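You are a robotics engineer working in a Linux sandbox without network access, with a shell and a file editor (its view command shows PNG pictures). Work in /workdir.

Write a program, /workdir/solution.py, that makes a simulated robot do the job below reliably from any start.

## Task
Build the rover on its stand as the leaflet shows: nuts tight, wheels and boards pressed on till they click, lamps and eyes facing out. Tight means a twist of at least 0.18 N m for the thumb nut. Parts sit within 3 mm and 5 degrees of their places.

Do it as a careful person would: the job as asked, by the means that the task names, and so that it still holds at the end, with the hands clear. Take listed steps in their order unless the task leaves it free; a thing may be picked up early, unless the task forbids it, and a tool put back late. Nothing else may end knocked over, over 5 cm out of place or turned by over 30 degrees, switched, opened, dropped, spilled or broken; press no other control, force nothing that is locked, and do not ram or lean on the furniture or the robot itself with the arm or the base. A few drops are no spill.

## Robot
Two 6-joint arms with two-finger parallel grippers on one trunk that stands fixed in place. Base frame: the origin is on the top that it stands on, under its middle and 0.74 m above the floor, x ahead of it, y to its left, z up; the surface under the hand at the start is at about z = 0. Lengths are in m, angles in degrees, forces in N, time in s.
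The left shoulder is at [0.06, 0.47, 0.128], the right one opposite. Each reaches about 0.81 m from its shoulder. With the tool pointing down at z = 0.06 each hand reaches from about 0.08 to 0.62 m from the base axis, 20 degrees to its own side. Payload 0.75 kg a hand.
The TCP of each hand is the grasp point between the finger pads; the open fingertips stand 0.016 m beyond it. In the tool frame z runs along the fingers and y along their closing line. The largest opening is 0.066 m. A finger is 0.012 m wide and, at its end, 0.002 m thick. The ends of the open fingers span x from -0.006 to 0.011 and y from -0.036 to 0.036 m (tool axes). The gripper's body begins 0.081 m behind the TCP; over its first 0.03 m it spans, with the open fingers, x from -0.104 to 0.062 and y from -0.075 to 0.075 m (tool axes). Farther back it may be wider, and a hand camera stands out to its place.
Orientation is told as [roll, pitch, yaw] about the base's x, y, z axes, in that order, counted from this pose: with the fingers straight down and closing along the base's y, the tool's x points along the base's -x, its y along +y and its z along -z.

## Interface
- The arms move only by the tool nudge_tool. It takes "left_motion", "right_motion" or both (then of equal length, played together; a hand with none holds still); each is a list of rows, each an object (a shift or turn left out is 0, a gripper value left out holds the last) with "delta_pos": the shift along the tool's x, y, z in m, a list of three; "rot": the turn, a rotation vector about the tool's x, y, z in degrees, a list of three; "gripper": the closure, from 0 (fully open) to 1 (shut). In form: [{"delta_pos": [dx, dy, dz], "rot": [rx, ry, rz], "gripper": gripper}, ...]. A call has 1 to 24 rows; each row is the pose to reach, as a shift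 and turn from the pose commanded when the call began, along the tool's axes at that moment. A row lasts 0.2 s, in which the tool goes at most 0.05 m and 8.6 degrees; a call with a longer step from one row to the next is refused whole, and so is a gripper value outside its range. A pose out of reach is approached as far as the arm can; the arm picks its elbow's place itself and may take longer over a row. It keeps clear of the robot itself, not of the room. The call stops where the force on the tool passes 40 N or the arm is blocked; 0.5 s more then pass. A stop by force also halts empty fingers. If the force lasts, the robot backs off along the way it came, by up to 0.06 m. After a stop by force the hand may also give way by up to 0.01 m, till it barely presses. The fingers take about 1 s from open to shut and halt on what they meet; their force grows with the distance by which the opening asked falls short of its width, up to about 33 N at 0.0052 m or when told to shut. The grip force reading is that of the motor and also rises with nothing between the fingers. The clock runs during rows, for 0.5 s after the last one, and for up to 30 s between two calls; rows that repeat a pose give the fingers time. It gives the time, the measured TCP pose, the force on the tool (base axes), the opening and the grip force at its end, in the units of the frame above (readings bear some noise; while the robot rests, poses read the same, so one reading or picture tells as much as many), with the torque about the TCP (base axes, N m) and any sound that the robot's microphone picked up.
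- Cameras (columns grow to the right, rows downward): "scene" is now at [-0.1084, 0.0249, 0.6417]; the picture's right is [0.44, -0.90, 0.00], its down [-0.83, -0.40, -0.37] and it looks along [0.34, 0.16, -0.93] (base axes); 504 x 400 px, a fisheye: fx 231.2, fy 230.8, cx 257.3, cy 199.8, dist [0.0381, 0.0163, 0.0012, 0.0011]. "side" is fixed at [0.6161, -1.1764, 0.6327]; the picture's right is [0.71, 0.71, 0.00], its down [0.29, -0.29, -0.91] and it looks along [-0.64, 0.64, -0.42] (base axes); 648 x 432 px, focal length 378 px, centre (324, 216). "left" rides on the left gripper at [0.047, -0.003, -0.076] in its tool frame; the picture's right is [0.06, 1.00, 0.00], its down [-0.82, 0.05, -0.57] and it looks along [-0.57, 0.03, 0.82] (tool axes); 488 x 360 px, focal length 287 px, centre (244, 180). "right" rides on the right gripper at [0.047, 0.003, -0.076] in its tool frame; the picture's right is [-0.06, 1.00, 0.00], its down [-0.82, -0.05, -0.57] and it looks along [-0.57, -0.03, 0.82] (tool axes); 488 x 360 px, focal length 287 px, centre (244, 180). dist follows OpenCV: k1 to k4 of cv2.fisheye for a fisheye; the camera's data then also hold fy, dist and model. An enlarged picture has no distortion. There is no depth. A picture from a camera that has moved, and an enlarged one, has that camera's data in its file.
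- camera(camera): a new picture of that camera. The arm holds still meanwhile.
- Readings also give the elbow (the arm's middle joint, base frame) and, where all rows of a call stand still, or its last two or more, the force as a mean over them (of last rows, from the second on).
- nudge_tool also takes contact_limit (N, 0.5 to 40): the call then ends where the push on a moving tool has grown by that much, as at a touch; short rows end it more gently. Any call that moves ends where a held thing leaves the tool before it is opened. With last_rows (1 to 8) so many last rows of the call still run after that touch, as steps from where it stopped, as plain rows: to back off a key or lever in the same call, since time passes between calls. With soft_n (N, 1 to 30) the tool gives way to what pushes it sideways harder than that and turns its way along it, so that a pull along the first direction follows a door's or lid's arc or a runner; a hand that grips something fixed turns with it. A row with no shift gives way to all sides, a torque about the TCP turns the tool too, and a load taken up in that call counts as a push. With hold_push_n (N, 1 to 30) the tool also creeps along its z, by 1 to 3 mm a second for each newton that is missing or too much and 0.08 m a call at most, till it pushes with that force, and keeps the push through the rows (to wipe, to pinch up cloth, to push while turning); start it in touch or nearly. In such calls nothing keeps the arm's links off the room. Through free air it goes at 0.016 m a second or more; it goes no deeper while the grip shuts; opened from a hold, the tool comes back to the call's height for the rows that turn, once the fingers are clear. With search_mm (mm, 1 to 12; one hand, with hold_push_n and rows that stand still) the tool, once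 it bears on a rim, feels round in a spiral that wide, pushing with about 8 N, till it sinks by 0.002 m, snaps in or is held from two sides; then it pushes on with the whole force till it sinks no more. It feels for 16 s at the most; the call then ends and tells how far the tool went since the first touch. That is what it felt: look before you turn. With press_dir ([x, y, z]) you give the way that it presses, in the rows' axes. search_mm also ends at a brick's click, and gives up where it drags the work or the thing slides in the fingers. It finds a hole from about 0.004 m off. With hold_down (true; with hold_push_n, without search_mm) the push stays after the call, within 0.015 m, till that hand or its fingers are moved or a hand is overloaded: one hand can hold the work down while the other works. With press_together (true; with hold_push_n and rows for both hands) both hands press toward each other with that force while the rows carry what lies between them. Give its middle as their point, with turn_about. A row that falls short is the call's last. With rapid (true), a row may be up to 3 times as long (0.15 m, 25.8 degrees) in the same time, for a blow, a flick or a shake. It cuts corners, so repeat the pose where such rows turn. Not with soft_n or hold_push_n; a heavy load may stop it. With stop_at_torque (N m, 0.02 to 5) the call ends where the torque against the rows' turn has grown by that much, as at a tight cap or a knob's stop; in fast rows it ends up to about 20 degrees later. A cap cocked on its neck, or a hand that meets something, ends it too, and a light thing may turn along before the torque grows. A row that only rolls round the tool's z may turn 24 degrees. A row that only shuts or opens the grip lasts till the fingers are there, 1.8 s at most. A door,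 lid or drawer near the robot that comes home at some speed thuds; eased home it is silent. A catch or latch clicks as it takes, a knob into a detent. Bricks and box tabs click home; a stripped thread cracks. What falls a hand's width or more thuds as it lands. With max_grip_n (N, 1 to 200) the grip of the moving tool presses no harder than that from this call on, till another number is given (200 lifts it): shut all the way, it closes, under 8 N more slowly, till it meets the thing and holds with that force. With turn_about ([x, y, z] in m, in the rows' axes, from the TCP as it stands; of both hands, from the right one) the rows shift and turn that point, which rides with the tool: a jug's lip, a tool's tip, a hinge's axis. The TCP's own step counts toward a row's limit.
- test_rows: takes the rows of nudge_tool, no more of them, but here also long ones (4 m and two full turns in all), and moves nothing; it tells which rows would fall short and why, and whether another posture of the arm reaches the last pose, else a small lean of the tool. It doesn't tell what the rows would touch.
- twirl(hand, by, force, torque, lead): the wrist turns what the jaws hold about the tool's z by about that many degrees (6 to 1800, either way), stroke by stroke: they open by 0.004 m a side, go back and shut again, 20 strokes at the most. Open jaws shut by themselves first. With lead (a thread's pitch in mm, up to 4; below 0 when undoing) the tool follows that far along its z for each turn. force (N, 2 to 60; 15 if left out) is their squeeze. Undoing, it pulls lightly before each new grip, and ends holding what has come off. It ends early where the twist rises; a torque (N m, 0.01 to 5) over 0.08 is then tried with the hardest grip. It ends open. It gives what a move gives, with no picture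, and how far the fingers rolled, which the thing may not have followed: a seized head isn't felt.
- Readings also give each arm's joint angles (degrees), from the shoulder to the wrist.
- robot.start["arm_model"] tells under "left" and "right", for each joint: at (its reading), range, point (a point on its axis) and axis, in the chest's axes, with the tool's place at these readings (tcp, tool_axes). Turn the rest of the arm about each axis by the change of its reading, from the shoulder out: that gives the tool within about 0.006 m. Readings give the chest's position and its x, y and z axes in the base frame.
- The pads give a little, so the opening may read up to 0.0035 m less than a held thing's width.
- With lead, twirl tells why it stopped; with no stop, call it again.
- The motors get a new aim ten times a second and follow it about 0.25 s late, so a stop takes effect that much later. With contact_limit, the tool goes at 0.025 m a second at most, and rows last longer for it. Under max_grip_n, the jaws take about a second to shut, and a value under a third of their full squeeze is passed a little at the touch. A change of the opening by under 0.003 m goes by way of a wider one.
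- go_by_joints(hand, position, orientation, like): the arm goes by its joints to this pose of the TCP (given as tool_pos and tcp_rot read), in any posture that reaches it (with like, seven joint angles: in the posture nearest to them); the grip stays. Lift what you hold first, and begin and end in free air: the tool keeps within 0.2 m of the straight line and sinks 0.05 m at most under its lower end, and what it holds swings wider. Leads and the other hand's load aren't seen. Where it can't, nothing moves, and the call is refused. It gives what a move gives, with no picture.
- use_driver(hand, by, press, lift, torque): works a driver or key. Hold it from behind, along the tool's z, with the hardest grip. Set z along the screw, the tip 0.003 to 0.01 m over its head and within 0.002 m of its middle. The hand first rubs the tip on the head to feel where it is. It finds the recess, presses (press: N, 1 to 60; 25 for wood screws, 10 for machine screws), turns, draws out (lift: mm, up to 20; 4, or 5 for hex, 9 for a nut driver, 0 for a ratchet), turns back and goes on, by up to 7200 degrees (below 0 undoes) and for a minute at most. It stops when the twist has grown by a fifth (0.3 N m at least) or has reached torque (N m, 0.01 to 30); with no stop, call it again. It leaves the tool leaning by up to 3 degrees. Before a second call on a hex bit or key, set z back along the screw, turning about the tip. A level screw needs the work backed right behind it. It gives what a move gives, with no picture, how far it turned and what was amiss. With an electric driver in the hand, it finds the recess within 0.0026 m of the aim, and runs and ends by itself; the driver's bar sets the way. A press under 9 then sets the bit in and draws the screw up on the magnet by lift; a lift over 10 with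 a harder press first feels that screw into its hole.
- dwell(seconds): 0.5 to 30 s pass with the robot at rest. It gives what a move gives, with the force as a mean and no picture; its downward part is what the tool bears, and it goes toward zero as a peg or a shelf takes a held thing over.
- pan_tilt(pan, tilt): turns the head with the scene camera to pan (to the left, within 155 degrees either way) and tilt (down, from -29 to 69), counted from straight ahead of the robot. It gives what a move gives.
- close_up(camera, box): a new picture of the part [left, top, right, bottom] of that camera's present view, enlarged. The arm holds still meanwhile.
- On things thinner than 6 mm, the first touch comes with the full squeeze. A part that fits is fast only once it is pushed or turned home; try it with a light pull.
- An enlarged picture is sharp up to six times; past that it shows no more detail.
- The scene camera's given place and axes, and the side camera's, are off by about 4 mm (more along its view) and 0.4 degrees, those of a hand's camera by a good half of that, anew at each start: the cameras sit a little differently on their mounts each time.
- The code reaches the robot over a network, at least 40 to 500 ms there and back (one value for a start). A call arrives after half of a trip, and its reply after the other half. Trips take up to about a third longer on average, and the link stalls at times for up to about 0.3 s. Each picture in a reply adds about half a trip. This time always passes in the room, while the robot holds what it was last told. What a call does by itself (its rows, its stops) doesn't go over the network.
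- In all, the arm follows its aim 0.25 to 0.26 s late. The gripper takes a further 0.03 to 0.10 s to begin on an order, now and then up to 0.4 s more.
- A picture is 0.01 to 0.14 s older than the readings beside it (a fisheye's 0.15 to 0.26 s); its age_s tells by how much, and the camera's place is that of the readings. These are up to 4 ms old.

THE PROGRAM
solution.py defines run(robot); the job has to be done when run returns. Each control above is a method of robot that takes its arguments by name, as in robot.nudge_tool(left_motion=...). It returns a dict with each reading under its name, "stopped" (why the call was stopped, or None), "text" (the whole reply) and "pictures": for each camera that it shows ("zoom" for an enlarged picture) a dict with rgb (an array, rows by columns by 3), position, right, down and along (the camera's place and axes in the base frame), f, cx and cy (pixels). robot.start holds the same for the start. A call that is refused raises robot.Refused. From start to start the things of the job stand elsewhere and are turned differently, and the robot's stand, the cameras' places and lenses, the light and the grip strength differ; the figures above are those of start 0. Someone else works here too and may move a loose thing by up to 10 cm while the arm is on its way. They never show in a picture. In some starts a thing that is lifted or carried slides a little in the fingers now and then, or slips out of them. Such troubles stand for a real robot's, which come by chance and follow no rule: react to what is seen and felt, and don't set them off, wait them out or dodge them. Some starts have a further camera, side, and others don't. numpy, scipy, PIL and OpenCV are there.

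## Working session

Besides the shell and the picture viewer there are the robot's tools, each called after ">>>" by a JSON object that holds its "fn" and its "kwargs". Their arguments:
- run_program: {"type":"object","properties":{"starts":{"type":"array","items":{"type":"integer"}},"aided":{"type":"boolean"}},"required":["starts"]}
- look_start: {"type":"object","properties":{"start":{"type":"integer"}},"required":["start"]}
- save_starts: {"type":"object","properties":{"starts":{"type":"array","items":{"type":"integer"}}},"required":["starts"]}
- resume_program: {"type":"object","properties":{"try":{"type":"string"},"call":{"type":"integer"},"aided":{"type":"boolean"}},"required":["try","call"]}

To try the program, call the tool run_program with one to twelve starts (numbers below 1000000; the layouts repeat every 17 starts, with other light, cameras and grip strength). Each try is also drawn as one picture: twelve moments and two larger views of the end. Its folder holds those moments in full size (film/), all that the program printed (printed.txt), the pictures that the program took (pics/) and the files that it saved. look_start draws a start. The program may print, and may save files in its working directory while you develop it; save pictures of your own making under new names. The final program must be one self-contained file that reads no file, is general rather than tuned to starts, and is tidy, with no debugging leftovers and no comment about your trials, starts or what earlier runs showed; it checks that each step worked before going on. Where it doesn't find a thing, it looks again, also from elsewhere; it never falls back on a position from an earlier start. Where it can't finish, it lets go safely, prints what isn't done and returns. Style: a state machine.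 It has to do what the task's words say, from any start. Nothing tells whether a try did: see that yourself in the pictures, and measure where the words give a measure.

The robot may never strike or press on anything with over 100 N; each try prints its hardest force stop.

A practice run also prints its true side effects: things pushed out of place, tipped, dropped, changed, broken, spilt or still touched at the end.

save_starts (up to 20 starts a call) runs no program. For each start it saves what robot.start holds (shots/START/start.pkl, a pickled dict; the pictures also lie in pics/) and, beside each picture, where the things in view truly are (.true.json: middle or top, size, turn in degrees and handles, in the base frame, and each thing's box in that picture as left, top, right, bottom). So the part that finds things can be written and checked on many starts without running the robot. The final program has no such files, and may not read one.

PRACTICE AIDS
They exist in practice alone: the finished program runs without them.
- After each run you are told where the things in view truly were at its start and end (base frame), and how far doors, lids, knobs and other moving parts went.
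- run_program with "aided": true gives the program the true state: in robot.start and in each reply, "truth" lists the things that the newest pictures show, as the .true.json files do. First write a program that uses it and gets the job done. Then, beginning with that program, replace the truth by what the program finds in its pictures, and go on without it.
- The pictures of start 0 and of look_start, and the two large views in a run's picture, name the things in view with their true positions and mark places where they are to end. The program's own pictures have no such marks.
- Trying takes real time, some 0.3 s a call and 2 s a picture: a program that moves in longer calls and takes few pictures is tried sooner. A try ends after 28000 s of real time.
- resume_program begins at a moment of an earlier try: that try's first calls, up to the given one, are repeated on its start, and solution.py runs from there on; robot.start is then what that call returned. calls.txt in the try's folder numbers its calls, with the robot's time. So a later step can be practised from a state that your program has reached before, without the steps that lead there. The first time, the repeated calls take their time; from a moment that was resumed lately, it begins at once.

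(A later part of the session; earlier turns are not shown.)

```bash
cd /workdir && cat src/d_vision.py src/g_leaflet.py src/h_planner.py
```

```text
# ---------------------------------------------------------------- vision

class View:
    """A pinhole picture taken by `camera`, which is a Body, as are the `fingers` in front of it."""

    def __init__(self, picture, camera, fingers=()):
        self.rgb, self.f, self.camera, self.fingers = picture['rgb'], picture['f'], camera, fingers
        self.centre = np.array([picture['cx'], picture['cy']]) - 0.5
        self.smooth = cv2.GaussianBlur(self.rgb.astype(np.float32), (0, 0), 0.8)

    def fixed(self):
        """A copy that stays where it is when the hand moves on."""
        view = copy.copy(self)
        view.camera, *view.fingers = (Body(body.name, None, body.pose, body.shape) for body in (self.camera, *self.fingers))
        return view

    def project(self, points):
        seen = carry(inv(self.camera.pose), points)
        depth = np.maximum(seen[..., 2:], 1.0)
        return self.f * seen[..., :2] / depth + self.centre, seen

    def contains(self, pixels, margin):
        return np.all((pixels > margin) & (pixels < np.array(self.rgb.shape[1::-1]) - 1 - margin), axis=-1)

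    def sample(self, pixels, image=None):
        return cv2.remap(self.smooth if image is None else image, pixels.astype(np.float32), None,
                         cv2.INTER_LINEAR, borderMode=cv2.BORDER_REPLICATE)


def cast(scene, origin, rays):
    """The nearest solid along each ray: distance, body index, solid index and colour."""
    depth = np.full(len(rays), np.inf)
    which, solid_of = np.full(len(rays), -1), np.full(len(rays), -1)
    colour = np.full((len(rays), 3), np.nan)
    for index, body in enumerate(scene):
        back = inv(body.pose)
        eye, way = carry(back, origin), rays @ back[:3, :3].T + 1e-9
        near = np.flatnonzero(Solid(*zip(body.shape.lo, body.shape.hi), None).hit(eye, way) < depth)
        if not len(near):
            continue
        hits = np.array([solid.hit(eye, way[near]) for solid in body.shape.solids])
        first, distance = hits.argmin(0), hits.min(0)
        closer = distance < depth[near]
        near, first = near[closer], first[closer]
        depth[near], which[near], solid_of[near] = distance[closer], index, first
        colour[near] = np.array([solid.colour for solid in body.shape.solids], float)[first]
    return depth, which, solid_of, colour


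class Edges:
    """The edge points of `bodies` that a view should show, and the edges found near them."""

    def __init__(self, view, bodies, scene, gap=5.0):
        self.view, self.bodies = view, bodies
        eye, scene, rows = view.camera.pose[:3, 3], [*scene, *view.fingers], []
        for index, body in enumerate(bodies):
            shape, pose = body.shape, body.pose
            sharp, point, out, weight = shape.outline(carry(inv(pose), eye))
            pixels, seen = view.project(carry(pose, point))
            share = np.minimum(1, shape.spacing * view.f / np.maximum(seen[:, 2], 1) / gap)
            chosen = (np.arange(len(point)) * 0.618034) % 1 < share
            k = np.flatnonzero(chosen & (weight > 0.03) & (seen[:, 2] > 20) & view.contains(pixels, 3))
            rows.append(np.c_[point[k], carry(pose, sharp[k]), out[k] @ pose[:3, :3].T,
                              shape.tangent[k] @ pose[:3, :3].T, weight[k], k, shape.owner[k],
                              np.full(len(k), index), np.full(len(k), scene.index(body))])
        rows = np.vstack(rows)
        sharp, out, owner, own = rows[:, 3:6], rows[:, 6:9], rows[:, 14], rows[:, 16]
        distance = np.linalg.norm(sharp - eye, axis=1)
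        aside = np.maximum(0.2, 0.9 * distance / view.f)
        rays = unit(np.vstack([sharp - out * aside[:, None], sharp + out * aside[:, None]]) - eye)
        depth, which, solid, colour = (np.stack(np.split(a, 2)) for a in cast(scene, eye, rays))
        mine = (which == own) & (solid == owner)
        depth = np.minimum(depth, 1e4)
        hidden = (~mine & (depth < distance - 1.0 - 4 * aside)).any(0)
        step = np.nan_to_num(colour[1] - colour[0])
        alike = (colour[0] == colour[1]).all(1)
        seam = alike & ~mine.all(0) & (np.abs(depth[0] - depth[1]) < 1.0 + 4 * aside)
        keep = mine.any(0) & ~hidden & ~seam
        rows, step, alike = rows[keep], step[keep], alike[keep]
        self.points, self.index, self.body = rows[:, :3], rows[:, 13].astype(int), rows[:, 15].astype(int)
        self.clear = np.linalg.norm(step, axis=1) > 45
        self.step = unit(step)
        self.weight = rows[:, 12] * np.where(self.clear, 1.0, np.where(alike, 0.3, 0.5))
        self.pixels, seen = view.project(self.world())
        along = unit(view.project(self.world() + 0.1 * rows[:, 9:12])[0] - self.pixels)
        outward = view.project(self.world() + 0.1 * rows[:, 6:9])[0] - self.pixels
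        self.normal = along[:, ::-1] * [1, -1]
        self.normal *= np.sign(dot(self.normal, outward))[:, None]
        self.along, self.scale = along, view.f / seen[:, 2]

    def __len__(self):
        return len(self.points)

    def world(self):
        poses = np.array([body.pose for body in self.bodies])[self.body]
        return np.einsum('nij,nj->ni', poses[:, :3, :3], self.points) + poses[:, :3, 3]

    def contrast(self, slope, level):
        """How much a colour slope across each edge point is like the one expected there."""
        size = np.linalg.norm(slope, axis=-1)
        agree = dot(slope, self.step[:, None]) / (size + 1e-6)
        size = size * np.where(self.clear[:, None], np.clip(0.4 + agree, 0.05, 1), 1)
        ratio = (size / (3.0 + 0.045 * level)) ** 2
        return size, ratio / (1 + ratio)

    def seek(self, reach):
        """Keep the best few edges within `reach` pixels of each point, along its normal."""
        steps = np.arange(-reach - 2, reach + 3)
        line = self.pixels[:, None] + steps[None, :, None] * self.normal[:, None]
        profile = sum(self.view.sample(line + s * self.along[:, None]) for s in (-1.5, 0, 1.5)) / 3
        size, strength = self.contrast((profile[:, 2:] - profile[:, :-2]) / 2, profile[:, 1:-1].mean(-1))
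        before, here, after = size[:, :-2], size[:, 1:-1], size[:, 2:]
        around = cv2.dilate(size.astype(np.float32), np.ones((1, 7), np.uint8))[:, 1:-1]
        peaks = strength[:, 1:-1] * ((here > before) & (here >= after)) * here / (around + 1e-6)
        peaks *= self.view.contains(line[:, 2:-2], 1)
        place = steps[2:-2] + np.clip((after - before) / (2 * (2 * here - before - after) + 1e-6), -0.5, 0.5)
        best = np.argsort(-peaks, axis=1)[:, :4]
        self.found, self.strength = (np.take_along_axis(a, best, axis=1) for a in (place, peaks))

    def misses(self, width):
        """Each point's distance to its likeliest edge in pixels, and the belief in that edge."""
        pixels, seen = self.view.project(self.world())
        miss = self.found - dot(pixels - self.pixels, self.normal)[:, None]
        width = np.maximum(width, 0.2 * self.scale)[:, None]
        belief = self.strength / (1 + (miss / width) ** 2) ** 2
        best = belief.argmax(1)[:, None]
        return np.take_along_axis(miss, best, 1)[:, 0], np.take_along_axis(belief, best, 1)[:, 0], seen

    def slopes(self, seen):
        """How each point moves across its edge in the picture as it moves in the room."""
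        across = np.c_[self.normal, -dot(self.normal, seen[:, :2]) / seen[:, 2]] * self.view.f / seen[:, 2:]
        return across @ self.view.camera.pose[:3, :3].T

    def trust(self, belief, width, worth):
        return self.weight * belief / ((0.6 ** 2 + (0.25 * self.scale) ** 2) / worth + (0.3 * width) ** 2)

    def slide(self, reach):
        """The shift of all points within `reach` pixels that meets most edges, and its score."""
        pitch = max(1.5, reach / 14)
        image = cv2.GaussianBlur(self.view.smooth, (0, 0), 0.6 * pitch)
        grid = np.arange(-reach, reach + 0.1, pitch)
        shifts = np.stack(np.meshgrid(grid, grid), axis=-1).reshape(-1, 2)
        at, half = (self.pixels[:, None] + shifts).astype(np.float32), 0.6 * pitch * self.normal[:, None]
        outer, inner = self.view.sample(at + half, image), self.view.sample(at - half, image)
        strength = self.contrast((outer - inner) / 3, (outer[..., 1] + inner[..., 1]) / 2)[1]
        score = self.weight @ strength / self.weight.sum() * (1 - 0.1 * dot(shifts, shifts) / reach ** 2)
        return shifts[score.argmax()], score.max()


class Fit:
    """Moves the bodies in `free` till the edges of `bodies` lie on those in the views.

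    `free` gives each movable body's doubt along and about its own axes. `reaches` are the
    search ranges of the rounds in pixels; `slide` is that of a first rough shift."""

    MOST_POINTS = 50  # points on one edge share their errors, so many are worth no more than this

    def __init__(self, views, bodies, scene, free, reaches=(10, 4), slide=0):
        self.free = list(free)
        self.first = [body.local for body in self.free]
        self.stiffness = 1 / np.maximum(np.concatenate([free[body] for body in self.free]), 1e-4) ** 2
        for count, reach in enumerate(reaches):
            self.edges = [edges for edges in (Edges(view, bodies, scene) for view in views) if len(edges)]
            for edges in self.edges:
                if slide and not count:
                    sparse = Edges(edges.view, bodies, scene, gap=max(5, len(edges) / 40))
                    edges.pixels = edges.pixels + (sparse if len(sparse) else edges).slide(slide)[0]
                edges.seek(reach)
            if slide and not count:
                self.step(None)
            for width in np.geomspace(reach * 0.7, max(1.0, reach / 6), 6):
                self.step(width)

    def step(self, width):
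        gone = np.concatenate([untwist(inv(first) @ body.local) for body, first in zip(self.free, self.first)])
        normal, pull = np.diag(self.stiffness), -self.stiffness * gone
        worth = 1 / (1 + sum(edges.weight.sum() for edges in self.edges) / self.MOST_POINTS)
        for edges in self.edges:
            miss, belief, seen = edges.misses(width or 1)
            if width is None:
                miss, belief = dot(edges.pixels - edges.view.project(edges.world())[0], edges.normal), 0.01
            rows, trust = self.jacobian(edges, seen), edges.trust(belief, width or 10, worth)
            normal, pull = normal + rows.T @ (rows * trust[:, None]), pull + rows.T @ (trust * miss)
        self.covariance = np.linalg.inv(normal)
        for body, change in zip(self.free, (self.covariance @ pull).reshape(-1, 6)):
            body.local = body.local @ twist(change)

    def jacobian(self, edges, seen):
        slope, points, columns = edges.slopes(seen), edges.world(), []
        for body in self.free:
            sign = np.array([b.rides_on(body) for b in edges.bodies], float) - edges.view.camera.rides_on(body)
            pose = body.pose
            local = slope @ pose[:3, :3] * sign[edges.body, None]
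            columns += [local, np.radians(np.cross(carry(inv(pose), points), local))]
        return np.hstack(columns)

    def match(self, bodies=None):
        """The share of the bodies' edge points that lie on edges, and how many were in sight."""
        met = total = 0.0
        for edges in self.edges:
            weight = edges.weight * np.array([bodies is None or body in bodies for body in edges.bodies])[edges.body]
            met, total = met + weight @ np.minimum(1, 2 * edges.misses(2.0)[1]), total + weight.sum()
        return met / max(total, 1e-6), total


# ---------------------------------------------------------------- the leaflet

@dataclass
class Grip:
    """A way to hold a part: the pads meet it at `point`, `width` apart, with the hand turned
    by `yaw` and the fingertips `depth` beyond the point. Grips of low `cost` are preferred."""

    point: tuple
    yaw: float
    width: float
    depth: float
    cost: float = 0.0


@dataclass(eq=False)
class Step:
    """`part` goes to `seat` on `base`, along `way` in the base's axes. It first meets its
    lead-in `entry` before it is home; `finish` names the state that takes it from there."""

    part: str
    base: str
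    seat: np.ndarray
    entry: float
    grips: tuple
    finish: str = 'lower'
    likes: tuple = (np.eye(4),)  # turns that leave the part as it is
    way: tuple = (0, 0, -1)

    @property
    def is_round(self):
        return len(self.likes) > 2


EIGHTHS = tuple(turn(z=angle) for angle in range(0, 360, 45))
SPACER_LIKES = EIGHTHS + tuple(pivot(SPACER.middle, (180, 0, 0)) @ like for like in EIGHTHS)
WHEEL_LIKES = tuple(turn(y=angle) for angle in range(0, 360, 30))
MOTOR_GRIPS = (Grip((-1, 0, 16), 0, 18.8, 4.5), Grip((-0.15, 0, 14), 90, 63.5, 4.5, 6))
WHEEL_GRIPS = (Grip((0, 0, 0), 90, 59.6, 9),)
SPACER_GRIPS = tuple(Grip((0, 0, 20), yaw, 15.9, 7) for yaw in (0, 45, 90, 135))
BATTERY_GRIPS = (Grip((0, 0, 20), 90, 57.4, 5), Grip((0, 0, 26), 0, 33.6, 2.5, 3))
NUT_GRIPS = (Grip((-0.8, 0, 10), 0, 25.2, 4),)
COMPUTER_GRIPS = (Grip((0, 0, 8), 0, 29.6, 2.5), Grip((0, 0, 6), 90, 59.6, 3.5, 3))
GREEN_BOARD_GRIPS = (Grip((0, 0, 5), 0, 29.6, 3), Grip((0, 0, 6), 90, 60, 3, 3))
SMALL_BOARD_GRIPS = (Grip((0, 0, 6), 0, 21.7, 3.5), Grip((0, 0, 6), 90, 15.7, 3.5, 3))
BAR_GRIPS = (Grip((-1.5, 0, 13), 0, 51.6, 4), Grip((0, 0, 13), 90, 6.3, 4, 3))
FINDER_GRIPS = (Grip((0, 0, 14), 0, 43.8, 5), Grip((-3.5, 12, 18), 90, 15, 3, 3))

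LEAFLET = (
    Step('chassis', 'stand', shift(z=31), 8, (Grip((-8, 0, 12), 0, 41, 6),)),
    Step('right motor', 'chassis', shift(9, -30, 3), 15.2, MOTOR_GRIPS),
    Step('left motor', 'chassis', shift(9, 30, 3), 15.2, MOTOR_GRIPS),
    Step('right wheel', 'right motor', shift(-21, -27, 11.2), 7.3, WHEEL_GRIPS, 'press', WHEEL_LIKES, (0, 1, 0)),
    Step('left wheel', 'left motor', shift(-21, 27, 11.2) @ turn(z=180), 7.3, WHEEL_GRIPS, 'press', WHEEL_LIKES, (0, -1, 0)),
    Step('rear spacer', 'chassis', shift(54, 0, 3), 48, SPACER_GRIPS, likes=SPACER_LIKES),
    Step('front spacer', 'chassis', shift(-54, 0, 3), 48, SPACER_GRIPS, likes=SPACER_LIKES),
    Step('battery', 'chassis', shift(z=3), 15.2, BATTERY_GRIPS, likes=EIGHTHS[::4]),
    Step('deck', 'chassis', shift(z=37), 14, (Grip((-5, 0, 4), 0, 59.8, 5),)),
    Step('rear nut', 'chassis', shift(54, 0, 40), 11, NUT_GRIPS, 'screw', EIGHTHS),
    Step('front nut', 'chassis', shift(-54, 0, 40), 11, NUT_GRIPS, 'screw', EIGHTHS),
    Step('computer', 'deck', shift(z=3), 5.8, COMPUTER_GRIPS, 'press'),
    Step('green board', 'computer', shift(z=11), 4.3, GREEN_BOARD_GRIPS, 'press'),
    Step('purple board', 'green board', shift(18, 0, 9.8), 4.9, SMALL_BOARD_GRIPS, 'press'),
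    Step('blue board', 'green board', shift(-18, 0, 9.8), 4.9, SMALL_BOARD_GRIPS, 'press'),
    Step('left light bar', 'deck', shift(0, 24.3, 3) @ turn(z=-90), 4.6, BAR_GRIPS),
    Step('right light bar', 'deck', shift(0, -24.3, 3) @ turn(z=90), 4.6, BAR_GRIPS),
    Step('range finder', 'deck', shift(-76, 0, 3), 6.7, FINDER_GRIPS),
)


# ---------------------------------------------------------------- planning

@dataclass
class Plan:
    """How a step is done: by which arm, with the hand at `hold` in the part's frame, after
    that frame is renamed by the turn `like`."""

    step: Step
    arm: Arm
    width: float
    hold: np.ndarray
    like: np.ndarray

    def resembles(self, other):
        return self.arm is other.arm and norm(untwist(inv(self.hold) @ other.hold)) < 10


class Planner:
    """Finds an arm and a grip that take a part to its seat, or else to a better place.
    A grip that is twice among the `failed` plans is not tried again."""

    TAKING_GAP, LEAVING_GAP = 16.0, 7.0  # how much wider than a part the fingers stand

    def __init__(self, bench, step, arms=(), failed=()):
        self.bench, self.step, self.part = bench, step, bench.named[step.part]
        self.arms, self.failed, self.likes, self.answers = arms, failed, step.likes, {}

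    def direct(self):
        """A plan that needs only one grip, with the hand about upright."""
        bench, step, part = self.bench, self.step, self.part
        if bench.is_entered(step):
            part.pose, self.likes = rigid(bench.seat(step)[:3, :3], part.pose[:3, 3]), step.likes[:1]
        return next(self.transfers(part.pose, [step], 32), None)

    def plan(self):
        relays = () if self.bench.is_entered(self.step) else self.relays()
        return self.direct() or next(chain(relays, self.transfers(self.part.pose, [self.step], 55)), None)

    def holds(self):
        """Each cost, width and hold. A steep hold takes the part at half height."""
        for grip, spin, tilt in product(self.step.grips, (0, 180), np.arange(-180, 180, 7.5)):
            steep = abs(tilt) > 32
            point = (*grip.point[:2], self.part.shape.middle[2]) if steep else grip.point
            for rank, depth in enumerate((grip.depth, 0, -2.5) if steep else [grip.depth]):
                hold = shift(*point) @ turn(z=grip.yaw + spin) @ turn(y=tilt) @ shift(z=-depth)
                yield grip.cost + 2 * rank, grip.width, hold

    def transfers(self, pose, steps, most_lean):
        """The plans that work for any of these steps from a pose, the easiest first."""
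        def effort(hand):
            return lean(hand) / 10 + abs(heading(hand)) / 90

        seats, options = np.array([self.bench.seat(step) for step in steps]), []
        for like, (cost, width, hold) in product(self.likes, list(self.holds())):
            first = pose @ like @ hold
            if lean(first) < most_lean:
                cost += effort(first) + lean(like) / 30
                for index in np.flatnonzero(seats[:, 2] @ hold[:, 2] > np.cos(np.radians(most_lean))):
                    last = seats[index] @ hold
                    options.append((cost + effort(last) + norm((last - first)[:2, 3]) / 100, steps[index], width, hold, like))
        options = sorted(options, key=itemgetter(0))[:6000]
        for arm in sorted(self.arms, key=lambda arm: arm.distance(pose)):
            plans = (Plan(step, arm, *grasp) for _, step, *grasp in options)
            yield from (plan for plan in plans if self.works(plan, pose))

    def works(self, plan, pose):
        arm, step = plan.arm, plan.step
        first, last = pose @ plan.like @ plan.hold, self.bench.seat(step) @ plan.hold
        before = shift(*self.bench.way(step) * -(step.entry + 4)) @ last
        hands = (first, last) if self.bench.way(step)[2] < -0.5 else (first, last, before)
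        return ((step.finish != 'screw' or lean(plan.hold) < 1)
                and sum(plan.resembles(other) for other in self.failed) < 2
                and all(self.ask(Arm.reaches, arm, hand) for hand in (first, shift(z=22) @ first, last, before))
                and all(self.ask(self.has_room, arm, hand, plan.width + gap)
                        for hand in (first, last) for gap in (self.LEAVING_GAP, 2))
                and (step is self.step or self.helps(step))
                and all(self.ask(Arm.clears_body, arm, hand) for hand in hands))

    def ask(self, question, arm, hand, *more):
        """Ask a question about a hand's pose only once."""
        key = question, arm, tuple((hand * [100, 100, 100, 2]).round().ravel()), more
        if key not in self.answers:
            self.answers[key] = question(arm, hand, *more)
        return self.answers[key]

    def has_room(self, arm, hand, opening):
        return self.bench.room(arm, hand, min(Arm.OPEN, opening), self.part) > 0.7

    def helps(self, relay):
        """Whether a relay sets the part more upright, or where it can be taken to its seat."""
        if relay not in self.answers:
            self.answers[relay] = self.askew(self.part.pose) > 25 or any(self.transfers(self.bench.seat(relay), [self.step], 32))
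        return self.answers[relay]

    def askew(self, pose):
        return min(lean(pose @ like) for like in self.likes)

    def relays(self):
        """The plans that set the part down to take it anew: where it was packed, or on free ground."""
        bench, part = self.bench, self.part
        rests = [rest for rest in part.shape.resting_poses() if lean(rest) < max(25, self.askew(part.pose) - 45)]
        spots = [part.middle[:2], *product((110, 170, 230), range(-240, 241, 60))]
        poses = [shift(*spot, bench.ground(spot)) @ turn(z=angle) @ rest
                 for spot, rest, angle in product(spots, rests, range(0, 360, 45))]
        poses = [bench.packed(part), *(pose for pose in poses if bench.is_free(part, pose))]
        yield from self.transfers(part.pose, [self.setting_down(pose) for pose in poses], 55 if self.askew(part.pose) > 25 else 32)

    def setting_down(self, pose):
        site = self.bench.site_near(pose[:3, 3])
        return replace(self.step, base=site.name, seat=inv(site.pose) @ pose, entry=8, finish='lower', way=(0, 0, -1))
```

```bash
cd /workdir && cat src/e_arm.py
```

```text
# ---------------------------------------------------------------- the arms
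# A hand's frame lies between the fingertips: y along the closing line, z up the fingers,
# x away from the hand's camera.

TCP_TO_HAND = shift(2.9, 0, 16) @ turn(y=180)


def tcp_pose(reply, side):
    axes = Rotation.from_euler('xyz', reply[side + '_tcp_rot'], degrees=True).as_matrix()
    return rigid(axes, np.multiply(reply[side + '_tool_pos'], 1e3)) @ turn(y=180)


def camera_pose(picture):
    return rigid(np.transpose([picture['right'], picture['down'], picture['along']]),
                 np.multiply(picture['position'], 1e3))


class Chain:
    """The kinematics of an arm's six joints."""

    JOINTS = [0, 1, 3, 4, 5, 6]
    LINK_KG = np.array([0, 0.8, 0.32, 0.41, 0.12, 0.65])

    def __init__(self, model, chest):
        self.at, self.limits = (np.array(model[key])[self.JOINTS] for key in ('at', 'range'))
        self.points = (np.array(model['point'])[self.JOINTS] + chest) * 1e3
        self.axes = unit(np.array(model['axis'])[self.JOINTS])
        self.hand = rigid(np.transpose(model['tool_axes']), np.add(model['tcp'], chest) * 1e3) @ TCP_TO_HAND

    def links(self, joints):
        """The hand's pose, and a point on each joint's axis with that axis."""
        pose, points, axes = np.eye(4), [], []
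        for point, axis, angle in zip(self.points, self.axes, joints - self.at):
            points.append(carry(pose, point))
            axes.append(pose[:3, :3] @ axis)
            pose = pose @ pivot(point, axis * angle)
        return pose @ self.hand, np.array(points), np.array(axes)

    def forward(self, joints):
        return self.links(joints)[0]

    def jacobian(self, joints):
        """The hand's pose, and its motion along and about its own axes for a degree of each joint."""
        pose, points, axes = self.links(joints)
        rotation = pose[:3, :3]
        return pose, np.hstack([np.radians(np.cross(axes, pose[:3, 3] - points)) @ rotation, axes @ rotation]).T

    def inverse(self, goal, joints):
        for _ in range(25):
            pose, jacobian = self.jacobian(joints)
            miss = untwist(inv(pose) @ goal)
            if np.abs(miss).max() < 2e-3:
                break
            change = np.linalg.solve(jacobian.T @ jacobian + 1e-4 * np.eye(6), jacobian.T @ miss)
            joints = joints + change / max(1, np.abs(change).max() / 25)
        return joints

    def loads(self, joints):
        """The torque of the arm's weight about each joint, in N m."""
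        _, points, axes = self.links(joints)
        middles = (points + np.vstack([points[1:], points[-1:]])) / 2
        levers = np.array([self.LINK_KG[j:] @ (middles[j:] - points[j]) for j in range(6)])
        return dot(np.cross(levers, [0, 0, -9.81e-3]), axes)


class Calibration:
    """A Kalman filter for where a hand truly is: it learns each joint's offset and sag, the
    shoulder's place, and a rest that holds only near the present posture."""

    OFFSET, SAG, SHOULDER, REST = slice(0, 6), slice(6, 12), slice(12, 15), slice(15, 21)
    REST_DOUBT = np.array([1, 1, 1, 0.2, 0.2, 0.25])
    PLAY = np.array([0.15, 0.15, 0.15, 0.05, 0.05, 0.05])

    def __init__(self, kinematics, joints):
        self.chain, self.joints, self.state = kinematics, joints, np.zeros(21)
        self.state[self.SAG] = 0, 0.03, 0.2, 0, 0, 0
        self.covariance = np.diag(np.r_[[2.5] * 6, 0.01, 0.1, 0.3, 1, 1, 0.01, 6, 6, 3, self.REST_DOUBT] ** 2)

    def bend(self, joints):
        return self.state[self.OFFSET] + self.state[self.SAG] * self.chain.loads(joints)

    def pose(self, joints):
        return (shift(*self.state[self.SHOULDER]) @ self.chain.forward(joints + self.bend(joints))
                @ twist(self.state[self.REST]))

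    def inverse(self, pose, joints):
        goal = shift(*-self.state[self.SHOULDER]) @ pose @ inv(twist(self.state[self.REST]))
        bent = self.chain.inverse(goal, joints + self.bend(joints))
        return bent - self.bend(bent - self.bend(bent))

    def slopes(self, joints):
        pose, jacobian = self.chain.jacobian(joints + self.bend(joints))
        return np.hstack([jacobian, jacobian * self.chain.loads(joints),
                          np.vstack([pose[:3, :3].T, np.zeros((3, 3))]), np.eye(6)])

    def covariance_at(self, joints):
        """The covariance, grown by the way gone since the last look."""
        way = norm((joints - self.joints) * [1, 1, 1, 0.5, 0.5, 0.3])
        return self.covariance + np.diag(np.r_[np.zeros(15), self.REST_DOUBT ** 2 * (1 - np.exp(-way / 20))])

    def doubt(self, joints):
        slopes = self.slopes(joints)
        return np.sqrt(np.diag(slopes @ self.covariance_at(joints) @ slopes.T))

    def unsettle(self, point, place, angle):
        """Allow for the site being off by about `place`, and turned about `point` by about `angle`."""
        ways = np.zeros((3, 21))
        ways[:2, self.SHOULDER] = place * np.eye(2, 3)
        ways[2, 0] = angle
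        ways[2, self.SHOULDER] = np.radians(angle) * np.cross(self.chain.axes[0], self.chain.points[0] - point)
        self.covariance = self.covariance + ways.T @ ways

    def learn(self, joints, seen, covariance):
        before, self.covariance, self.joints = self.state, self.covariance_at(joints), joints
        for _ in range(3):
            slopes = self.slopes(self.joints)
            miss = untwist(inv(self.pose(self.joints)) @ seen) + slopes @ (self.state - before)
            gain = self.covariance @ slopes.T @ np.linalg.inv(
                slopes @ self.covariance @ slopes.T + covariance + np.diag(self.PLAY ** 2))
            self.state = before + gain @ miss
        self.covariance = (np.eye(21) - gain @ slopes) @ self.covariance


class Trouble(Exception):
    """Something did not work out."""


class Stopped(Trouble):
    """A move ended early."""


class Link:
    """Calls the robot and keeps the sounds that it tells of."""

    def __init__(self, robot):
        self.robot, self.start, self.sounds = robot, robot.start, []

    def call(self, control, **arguments):
        try:
            reply = getattr(self.robot, control)(**arguments)
        except self.robot.Refused as refusal:
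            raise Trouble(f'{control} was refused: {refusal}') from refusal
        self.sounds += re.findall(r'\w+', ' '.join(re.findall(r'heard: (.*)', reply['text'])))
        return reply


class Arm:
    """Moves a hand to true poses, leading each joint by what weight and friction hold back."""

    OPEN = 66.0
    LEAST_ELBOW_BEND = 27.0
    WALL_Y = 548.0  # the left elbow must stay short of the wall
    MAST_BERTH = 160.0  # how far a swinging hand keeps from the head's mast

    def __init__(self, link, side):
        self.link, self.side, start = link, side, link.start
        self.chain = Chain(start['arm_model'][side], start['chest position'])
        self.joints = np.array(start[side + '_joint angles'])[Chain.JOINTS]
        self.calibration, self.sites, self.site = Calibration(self.chain, self.joints), {}, None
        self.hand = Body(side + ' hand', shape=GRIPPER_BODY)
        mount = inv(tcp_pose(start, side) @ TCP_TO_HAND) @ camera_pose(start['pictures'][side])
        self.camera = Body(side, self.hand, mount)
        self.pads = Body('pads', self.hand)  # what a held part rides on
        self.fingers = [Body('finger', self.hand, shape=finger_shape(s)) for s in (1, -1)]
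        self.home = shift(340, np.sign(self.chain.points[0, 1]) * 380, 190)  # out of the head's view
        self.aim, self.trim, self.known = self.joints, np.zeros(6), set()
        self.note(start)

    def note(self, reply):
        """Take in the readings of a reply."""
        self.reply = reply
        rounded = np.array(reply[self.side + '_joint angles'])[Chain.JOINTS]
        pose, jacobian = self.chain.jacobian(rounded)
        weights = 1 / np.array([0.12, 0.12, 0.12, 0.04, 0.04, 0.04])
        miss, jacobian = untwist(inv(pose) @ tcp_pose(reply, self.side) @ TCP_TO_HAND) * weights, jacobian.T * weights
        self.joints = rounded + np.linalg.solve(jacobian @ jacobian.T + np.eye(6) / 0.04 ** 2, jacobian @ miss)
        self.hand.pose = self.calibration.pose(self.joints)
        self.set_opening(reply[self.side + '_gripper_width'] * 1e3)

    def work_at(self, site):
        """From now on, reckon the hand's pose against this tray or stand."""
        if site not in self.sites:
            self.sites[site] = copy.copy(self.calibration)
            self.sites[site].unsettle(site.pose[:3, 3], 3, 1)
        self.site, self.calibration = site, self.sites[site]
        self.note(self.reply)

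    def set_opening(self, opening):
        self.opening = opening
        for finger, s in zip(self.fingers, (1, -1)):
            finger.local = shift(y=s * opening / 2)

    def reset_aim(self):
        """Give the motors a known aim at the present pose, unless that is too near the robot's body."""
        self.aim = self.joints + self.drag(self.joints)[0]
        tcp = self.chain.forward(self.aim) @ inv(TCP_TO_HAND) @ turn(y=180)
        with suppress(Trouble):
            self.note(self.link.call(
                'go_by_joints', hand=self.side, position=(tcp[:3, 3] / 1e3).tolist(),
                orientation=Rotation.from_matrix(tcp[:3, :3]).as_euler('xyz', degrees=True).tolist(),
                like=list(self.reply[self.side + '_joint angles'])))

    # Postures

    def distance(self, pose):
        """How far a pose is from the shoulder, and a little more while the arm is parked."""
        return norm((pose[:3, 3] - self.chain.points[0])[:2]) + 100 * self.is_parked()

    def is_parked(self):
        return norm((self.hand.pose - self.home)[:3, 3]) < 60

    def posture(self, pose):
        """The joint readings, elbow up, that put the hand at a pose."""
        out = pose[:3, 3] - self.chain.points[0]
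        seed = np.array([np.degrees(np.arctan2(out[1], out[0])) * self.chain.axes[0, 2], 0, 100, 0, 80, 0])
        seed[5] = heading(inv(self.chain.forward(seed)) @ pose) * dot(self.chain.axes[5], self.chain.hand[:3, 2])
        joints = self.calibration.inverse(pose, seed)
        return np.r_[joints[:5], wrap(joints[5])]

    def strain(self, joints, pose):
        """1 where the arm is stretched too far for a pose, -1 where its elbow nears the wall."""
        if joints[2] < self.LEAST_ELBOW_BEND or norm((self.calibration.pose(joints) - pose)[:3, 3]) > 1:
            return 1
        return -int(self.chain.links(joints + self.calibration.bend(joints))[1][2, 1] > self.WALL_Y)

    def reaches(self, pose, spare=4.0):
        joints, limits = self.posture(pose), self.chain.limits
        return not self.strain(joints, pose) and bool(np.all((joints > limits[:, 0] + spare) & (joints < limits[:, 1] - spare)))

    def clears_body(self, pose):
        """Whether the robot would let the hand go to a pose, with a little to spare."""
        aim = self.chain.forward(self.posture(pose))
        inward = unit((self.chain.points[0] - aim[:3, 3]) * [1, 1, 0])
        rows = self.rows([shift(*4 * inward) @ shift(z=z) @ aim for z in (60, -2)])
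        text = self.link.call('test_rows', **{self.side + '_motion': rows})['text']
        return 'fall short' not in text or ('another posture' in text and "robot's body" not in text)

    def leaned(self, pose):
        """The pose, leaned about the fingertips as far as it takes to ease the arm."""
        across = np.cross([0, 0, 1], unit((self.chain.points[0] - pose[:3, 3]) * [1, 1, 0]))
        for _ in range(20):
            strain = self.strain(self.posture(pose), pose)
            if not strain:
                break
            pose = pivot(pose[:3, 3], across * 3 * strain) @ pose
        return pose

    def line(self, joints, goal):
        """Postures along the straight line from a posture to a pose."""
        first = self.calibration.pose(joints)
        way, postures = untwist(inv(first) @ goal), [joints]
        for share in np.linspace(0, 1, 2 + int(np.abs(way).max() / 6))[1:]:
            postures.append(self.calibration.inverse(first @ twist(way * share), postures[-1]))
        return postures

    def swing(self, joints, goal):
        """Postures along a level arc from a posture to a pose; a long one goes wide round the mast."""
        first, last, postures = self.calibration.pose(joints), self.posture(goal), []
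        berth = self.MAST_BERTH * (norm(untwist(inv(first) @ goal) * [1, 1, 0, 1, 1, 2]) > 60)
        for between, height in zip(np.linspace(joints, last, 9), np.linspace(first[2, 3], goal[2, 3], 9)):
            pose = self.calibration.pose(between)
            outward = unit(pose[:2, 3]) * max(0, berth - norm(pose[:2, 3]))
            postures.append(self.calibration.inverse(self.leaned(shift(*outward, height - pose[2, 3]) @ pose), between))
        return postures + [last]

    def paced(self, postures, step):
        """One posture for each row: at most `step` mm apart, and closer at both ends."""
        poses = [self.chain.forward(joints) for joints in postures]
        ways = np.array([untwist(inv(a) @ b) for a, b in zip(poses, poses[1:])])
        gone = np.r_[0, np.cumsum(np.maximum(np.linalg.norm(ways[:, :3], axis=1),
                                             np.linalg.norm(ways[:, 3:], axis=1) * max(1, step / 7.2)))]
        for count in range(1, 400):
            ramp = np.minimum(np.arange(count), 8)
            steps = np.minimum(step, np.minimum(4 * 2.5 ** ramp, 1.5 * 2.5 ** ramp[::-1]))
            if steps.sum() >= gone[-1]:
                break
        marks = np.cumsum(steps) / steps.sum() * gone[-1]
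        return list(np.transpose([np.interp(marks, gone, column) for column in np.transpose(postures)]))

    # Aims

    def drag(self, joints):
        """The middle and the half width of the range in which each motor's aim leaves its joint at rest."""
        loads = self.chain.loads(joints)
        return (self.trim - 0.11 * loads - [0, 0.24, 0, 0, 0, 0],
                0.07 * np.abs(loads) + [0.1, 0.28, 0.1, 0.12, 0.15, 0.1])

    def rows(self, poses):
        back = TCP_TO_HAND @ inv(self.chain.forward(self.aim))
        steps = [untwist(back @ pose @ inv(TCP_TO_HAND)) for pose in poses]
        return [{'delta_pos': (step[:3] / 1e3).tolist(), 'rot': step[3:].tolist()} for step in steps]

    def send(self, aims, opening=None, **options):
        """Give the motors these aims, one for each row."""
        queue, before, pace = [], self.aim, 3 if options.get('rapid') else 1
        for aim in aims:
            way = untwist(inv(self.chain.forward(before)) @ self.chain.forward(aim))
            queue += list(np.linspace(before, aim, 2 + int(max(norm(way[:3]) / 44, norm(way[3:]) / 8.2) / pace))[1:])
            before = aim
        for first in range(0, len(queue), 24):
            batch = queue[first:first + 24]
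            rows = self.rows([self.chain.forward(aim) for aim in batch])
            if opening is not None:
                rows[0]['gripper'] = float(np.clip(1 - opening / self.OPEN, 0, 1))
            self.note(self.link.call('nudge_tool', **{self.side + '_motion': rows}, **options))
            self.aim = batch[-1]
            if self.reply['stopped'] or re.search('commanded pose|out of reach', self.reply['text']):
                self.aim = self.joints
                raise Stopped(self.reply['stopped'] or 'out of reach')

    def follow(self, postures, opening=None, **options):
        """Go through postures, one for each row."""
        aims, before = [], self.joints
        lead = self.aim - self.joints - self.drag(self.joints)[0]
        for joints in postures:
            middle, friction = self.drag(joints)
            lead, before = np.clip(np.clip(lead, -friction, friction) + 8 * (joints - before), -friction, friction), joints
            aims.append(joints + middle + lead)
        self.send(aims, opening, **options)

    # Moves

    def move(self, goal, step=20.0, opening=None, free=True, **options):
        """Go straight to a pose. What a move through free air misses trims the next."""
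        postures = self.paced(self.line(self.joints, goal), step)
        self.follow(postures, opening, **options)
        if free:
            self.trim = np.clip(0.9 * self.trim + 0.35 * (postures[-1] - self.joints), -0.5, 0.5)

    def travel(self, goal, height, opening=None):
        """Rise to a height, swing over, and come down to a pose."""
        here = self.hand.pose
        postures = self.line(self.joints, self.leaned(shift(z=max(0, height - here[2, 3])) @ here))
        postures += self.swing(postures[-1], self.leaned(shift(z=max(0, height - goal[2, 3])) @ goal))
        postures += self.line(postures[-1], self.leaned(goal))
        self.trim = self.trim / 2
        self.follow(self.paced(postures, 36), opening)

    def wiggle(self, goal, way, radius):
        """Circle round a pose, across a way, and end in its middle."""
        first = unit(np.cross(way, [0.3, 0.5, 0.8]))
        postures = [self.joints]
        for row in range(1, 23):
            out = np.cos(row) * first + np.sin(row) * np.cross(way, first)
            postures.append(self.calibration.inverse(shift(*radius * np.sin(np.pi * row / 22) * out) @ goal, postures[-1]))
        self.follow(postures[1:])

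    def settle(self, goal, across, along, way=(0, 0, 1), tries=6):
        """Move to a pose again and again till the hand is near enough, across and along a way."""
        for _ in range(tries):
            miss = goal[:3, 3] - self.hand.pose[:3, 3]
            turned = norm(untwist(inv(goal) @ self.hand.pose)[3:])
            if norm(np.cross(miss, way)) < across and abs(dot(miss, way)) < along and turned < 0.8:
                break
            self.move(goal, 2)

    def relax(self):
        """Take off any push."""
        self.send(np.linspace(self.aim, self.joints + self.drag(self.joints)[0], 3)[1:])

    def grip(self, opening, **options):
        self.send([self.aim] * 2, opening, **options)

    def roll(self, wrist, opening, **options):
        """Set the opening, then turn the last joint alone to an angle."""
        aims = np.linspace(self.aim, np.r_[self.aim[:5], wrist], 2 + int(abs(wrist - self.aim[5]) / 23))
        self.send(aims, opening, rapid=True, **options)

    def farthest_roll(self, most):
        """The angle to which the last joint can go, by up to `most`, before the hand nears the robot's body."""
        for by in most, 0.7 * most, 0.4 * most:
            rows = [{'rot': [0, 0, float(-angle)]} for angle in np.linspace(0, by + 3 * np.sign(by), 7)[1:]]
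            if 'fall short' not in self.link.call('test_rows', **{self.side + '_motion': rows})['text']:
                return self.aim[5] + by
        return self.aim[5] + 0.2 * most

    def twist(self):
        """The torque that the last joint bears beyond its friction, from its motor and from its lag, in N m."""
        return (self.reply[self.side + '_wrist_torque'][2] + 0.125 * (self.joints - self.aim)[5]) / 2 - 0.06
```

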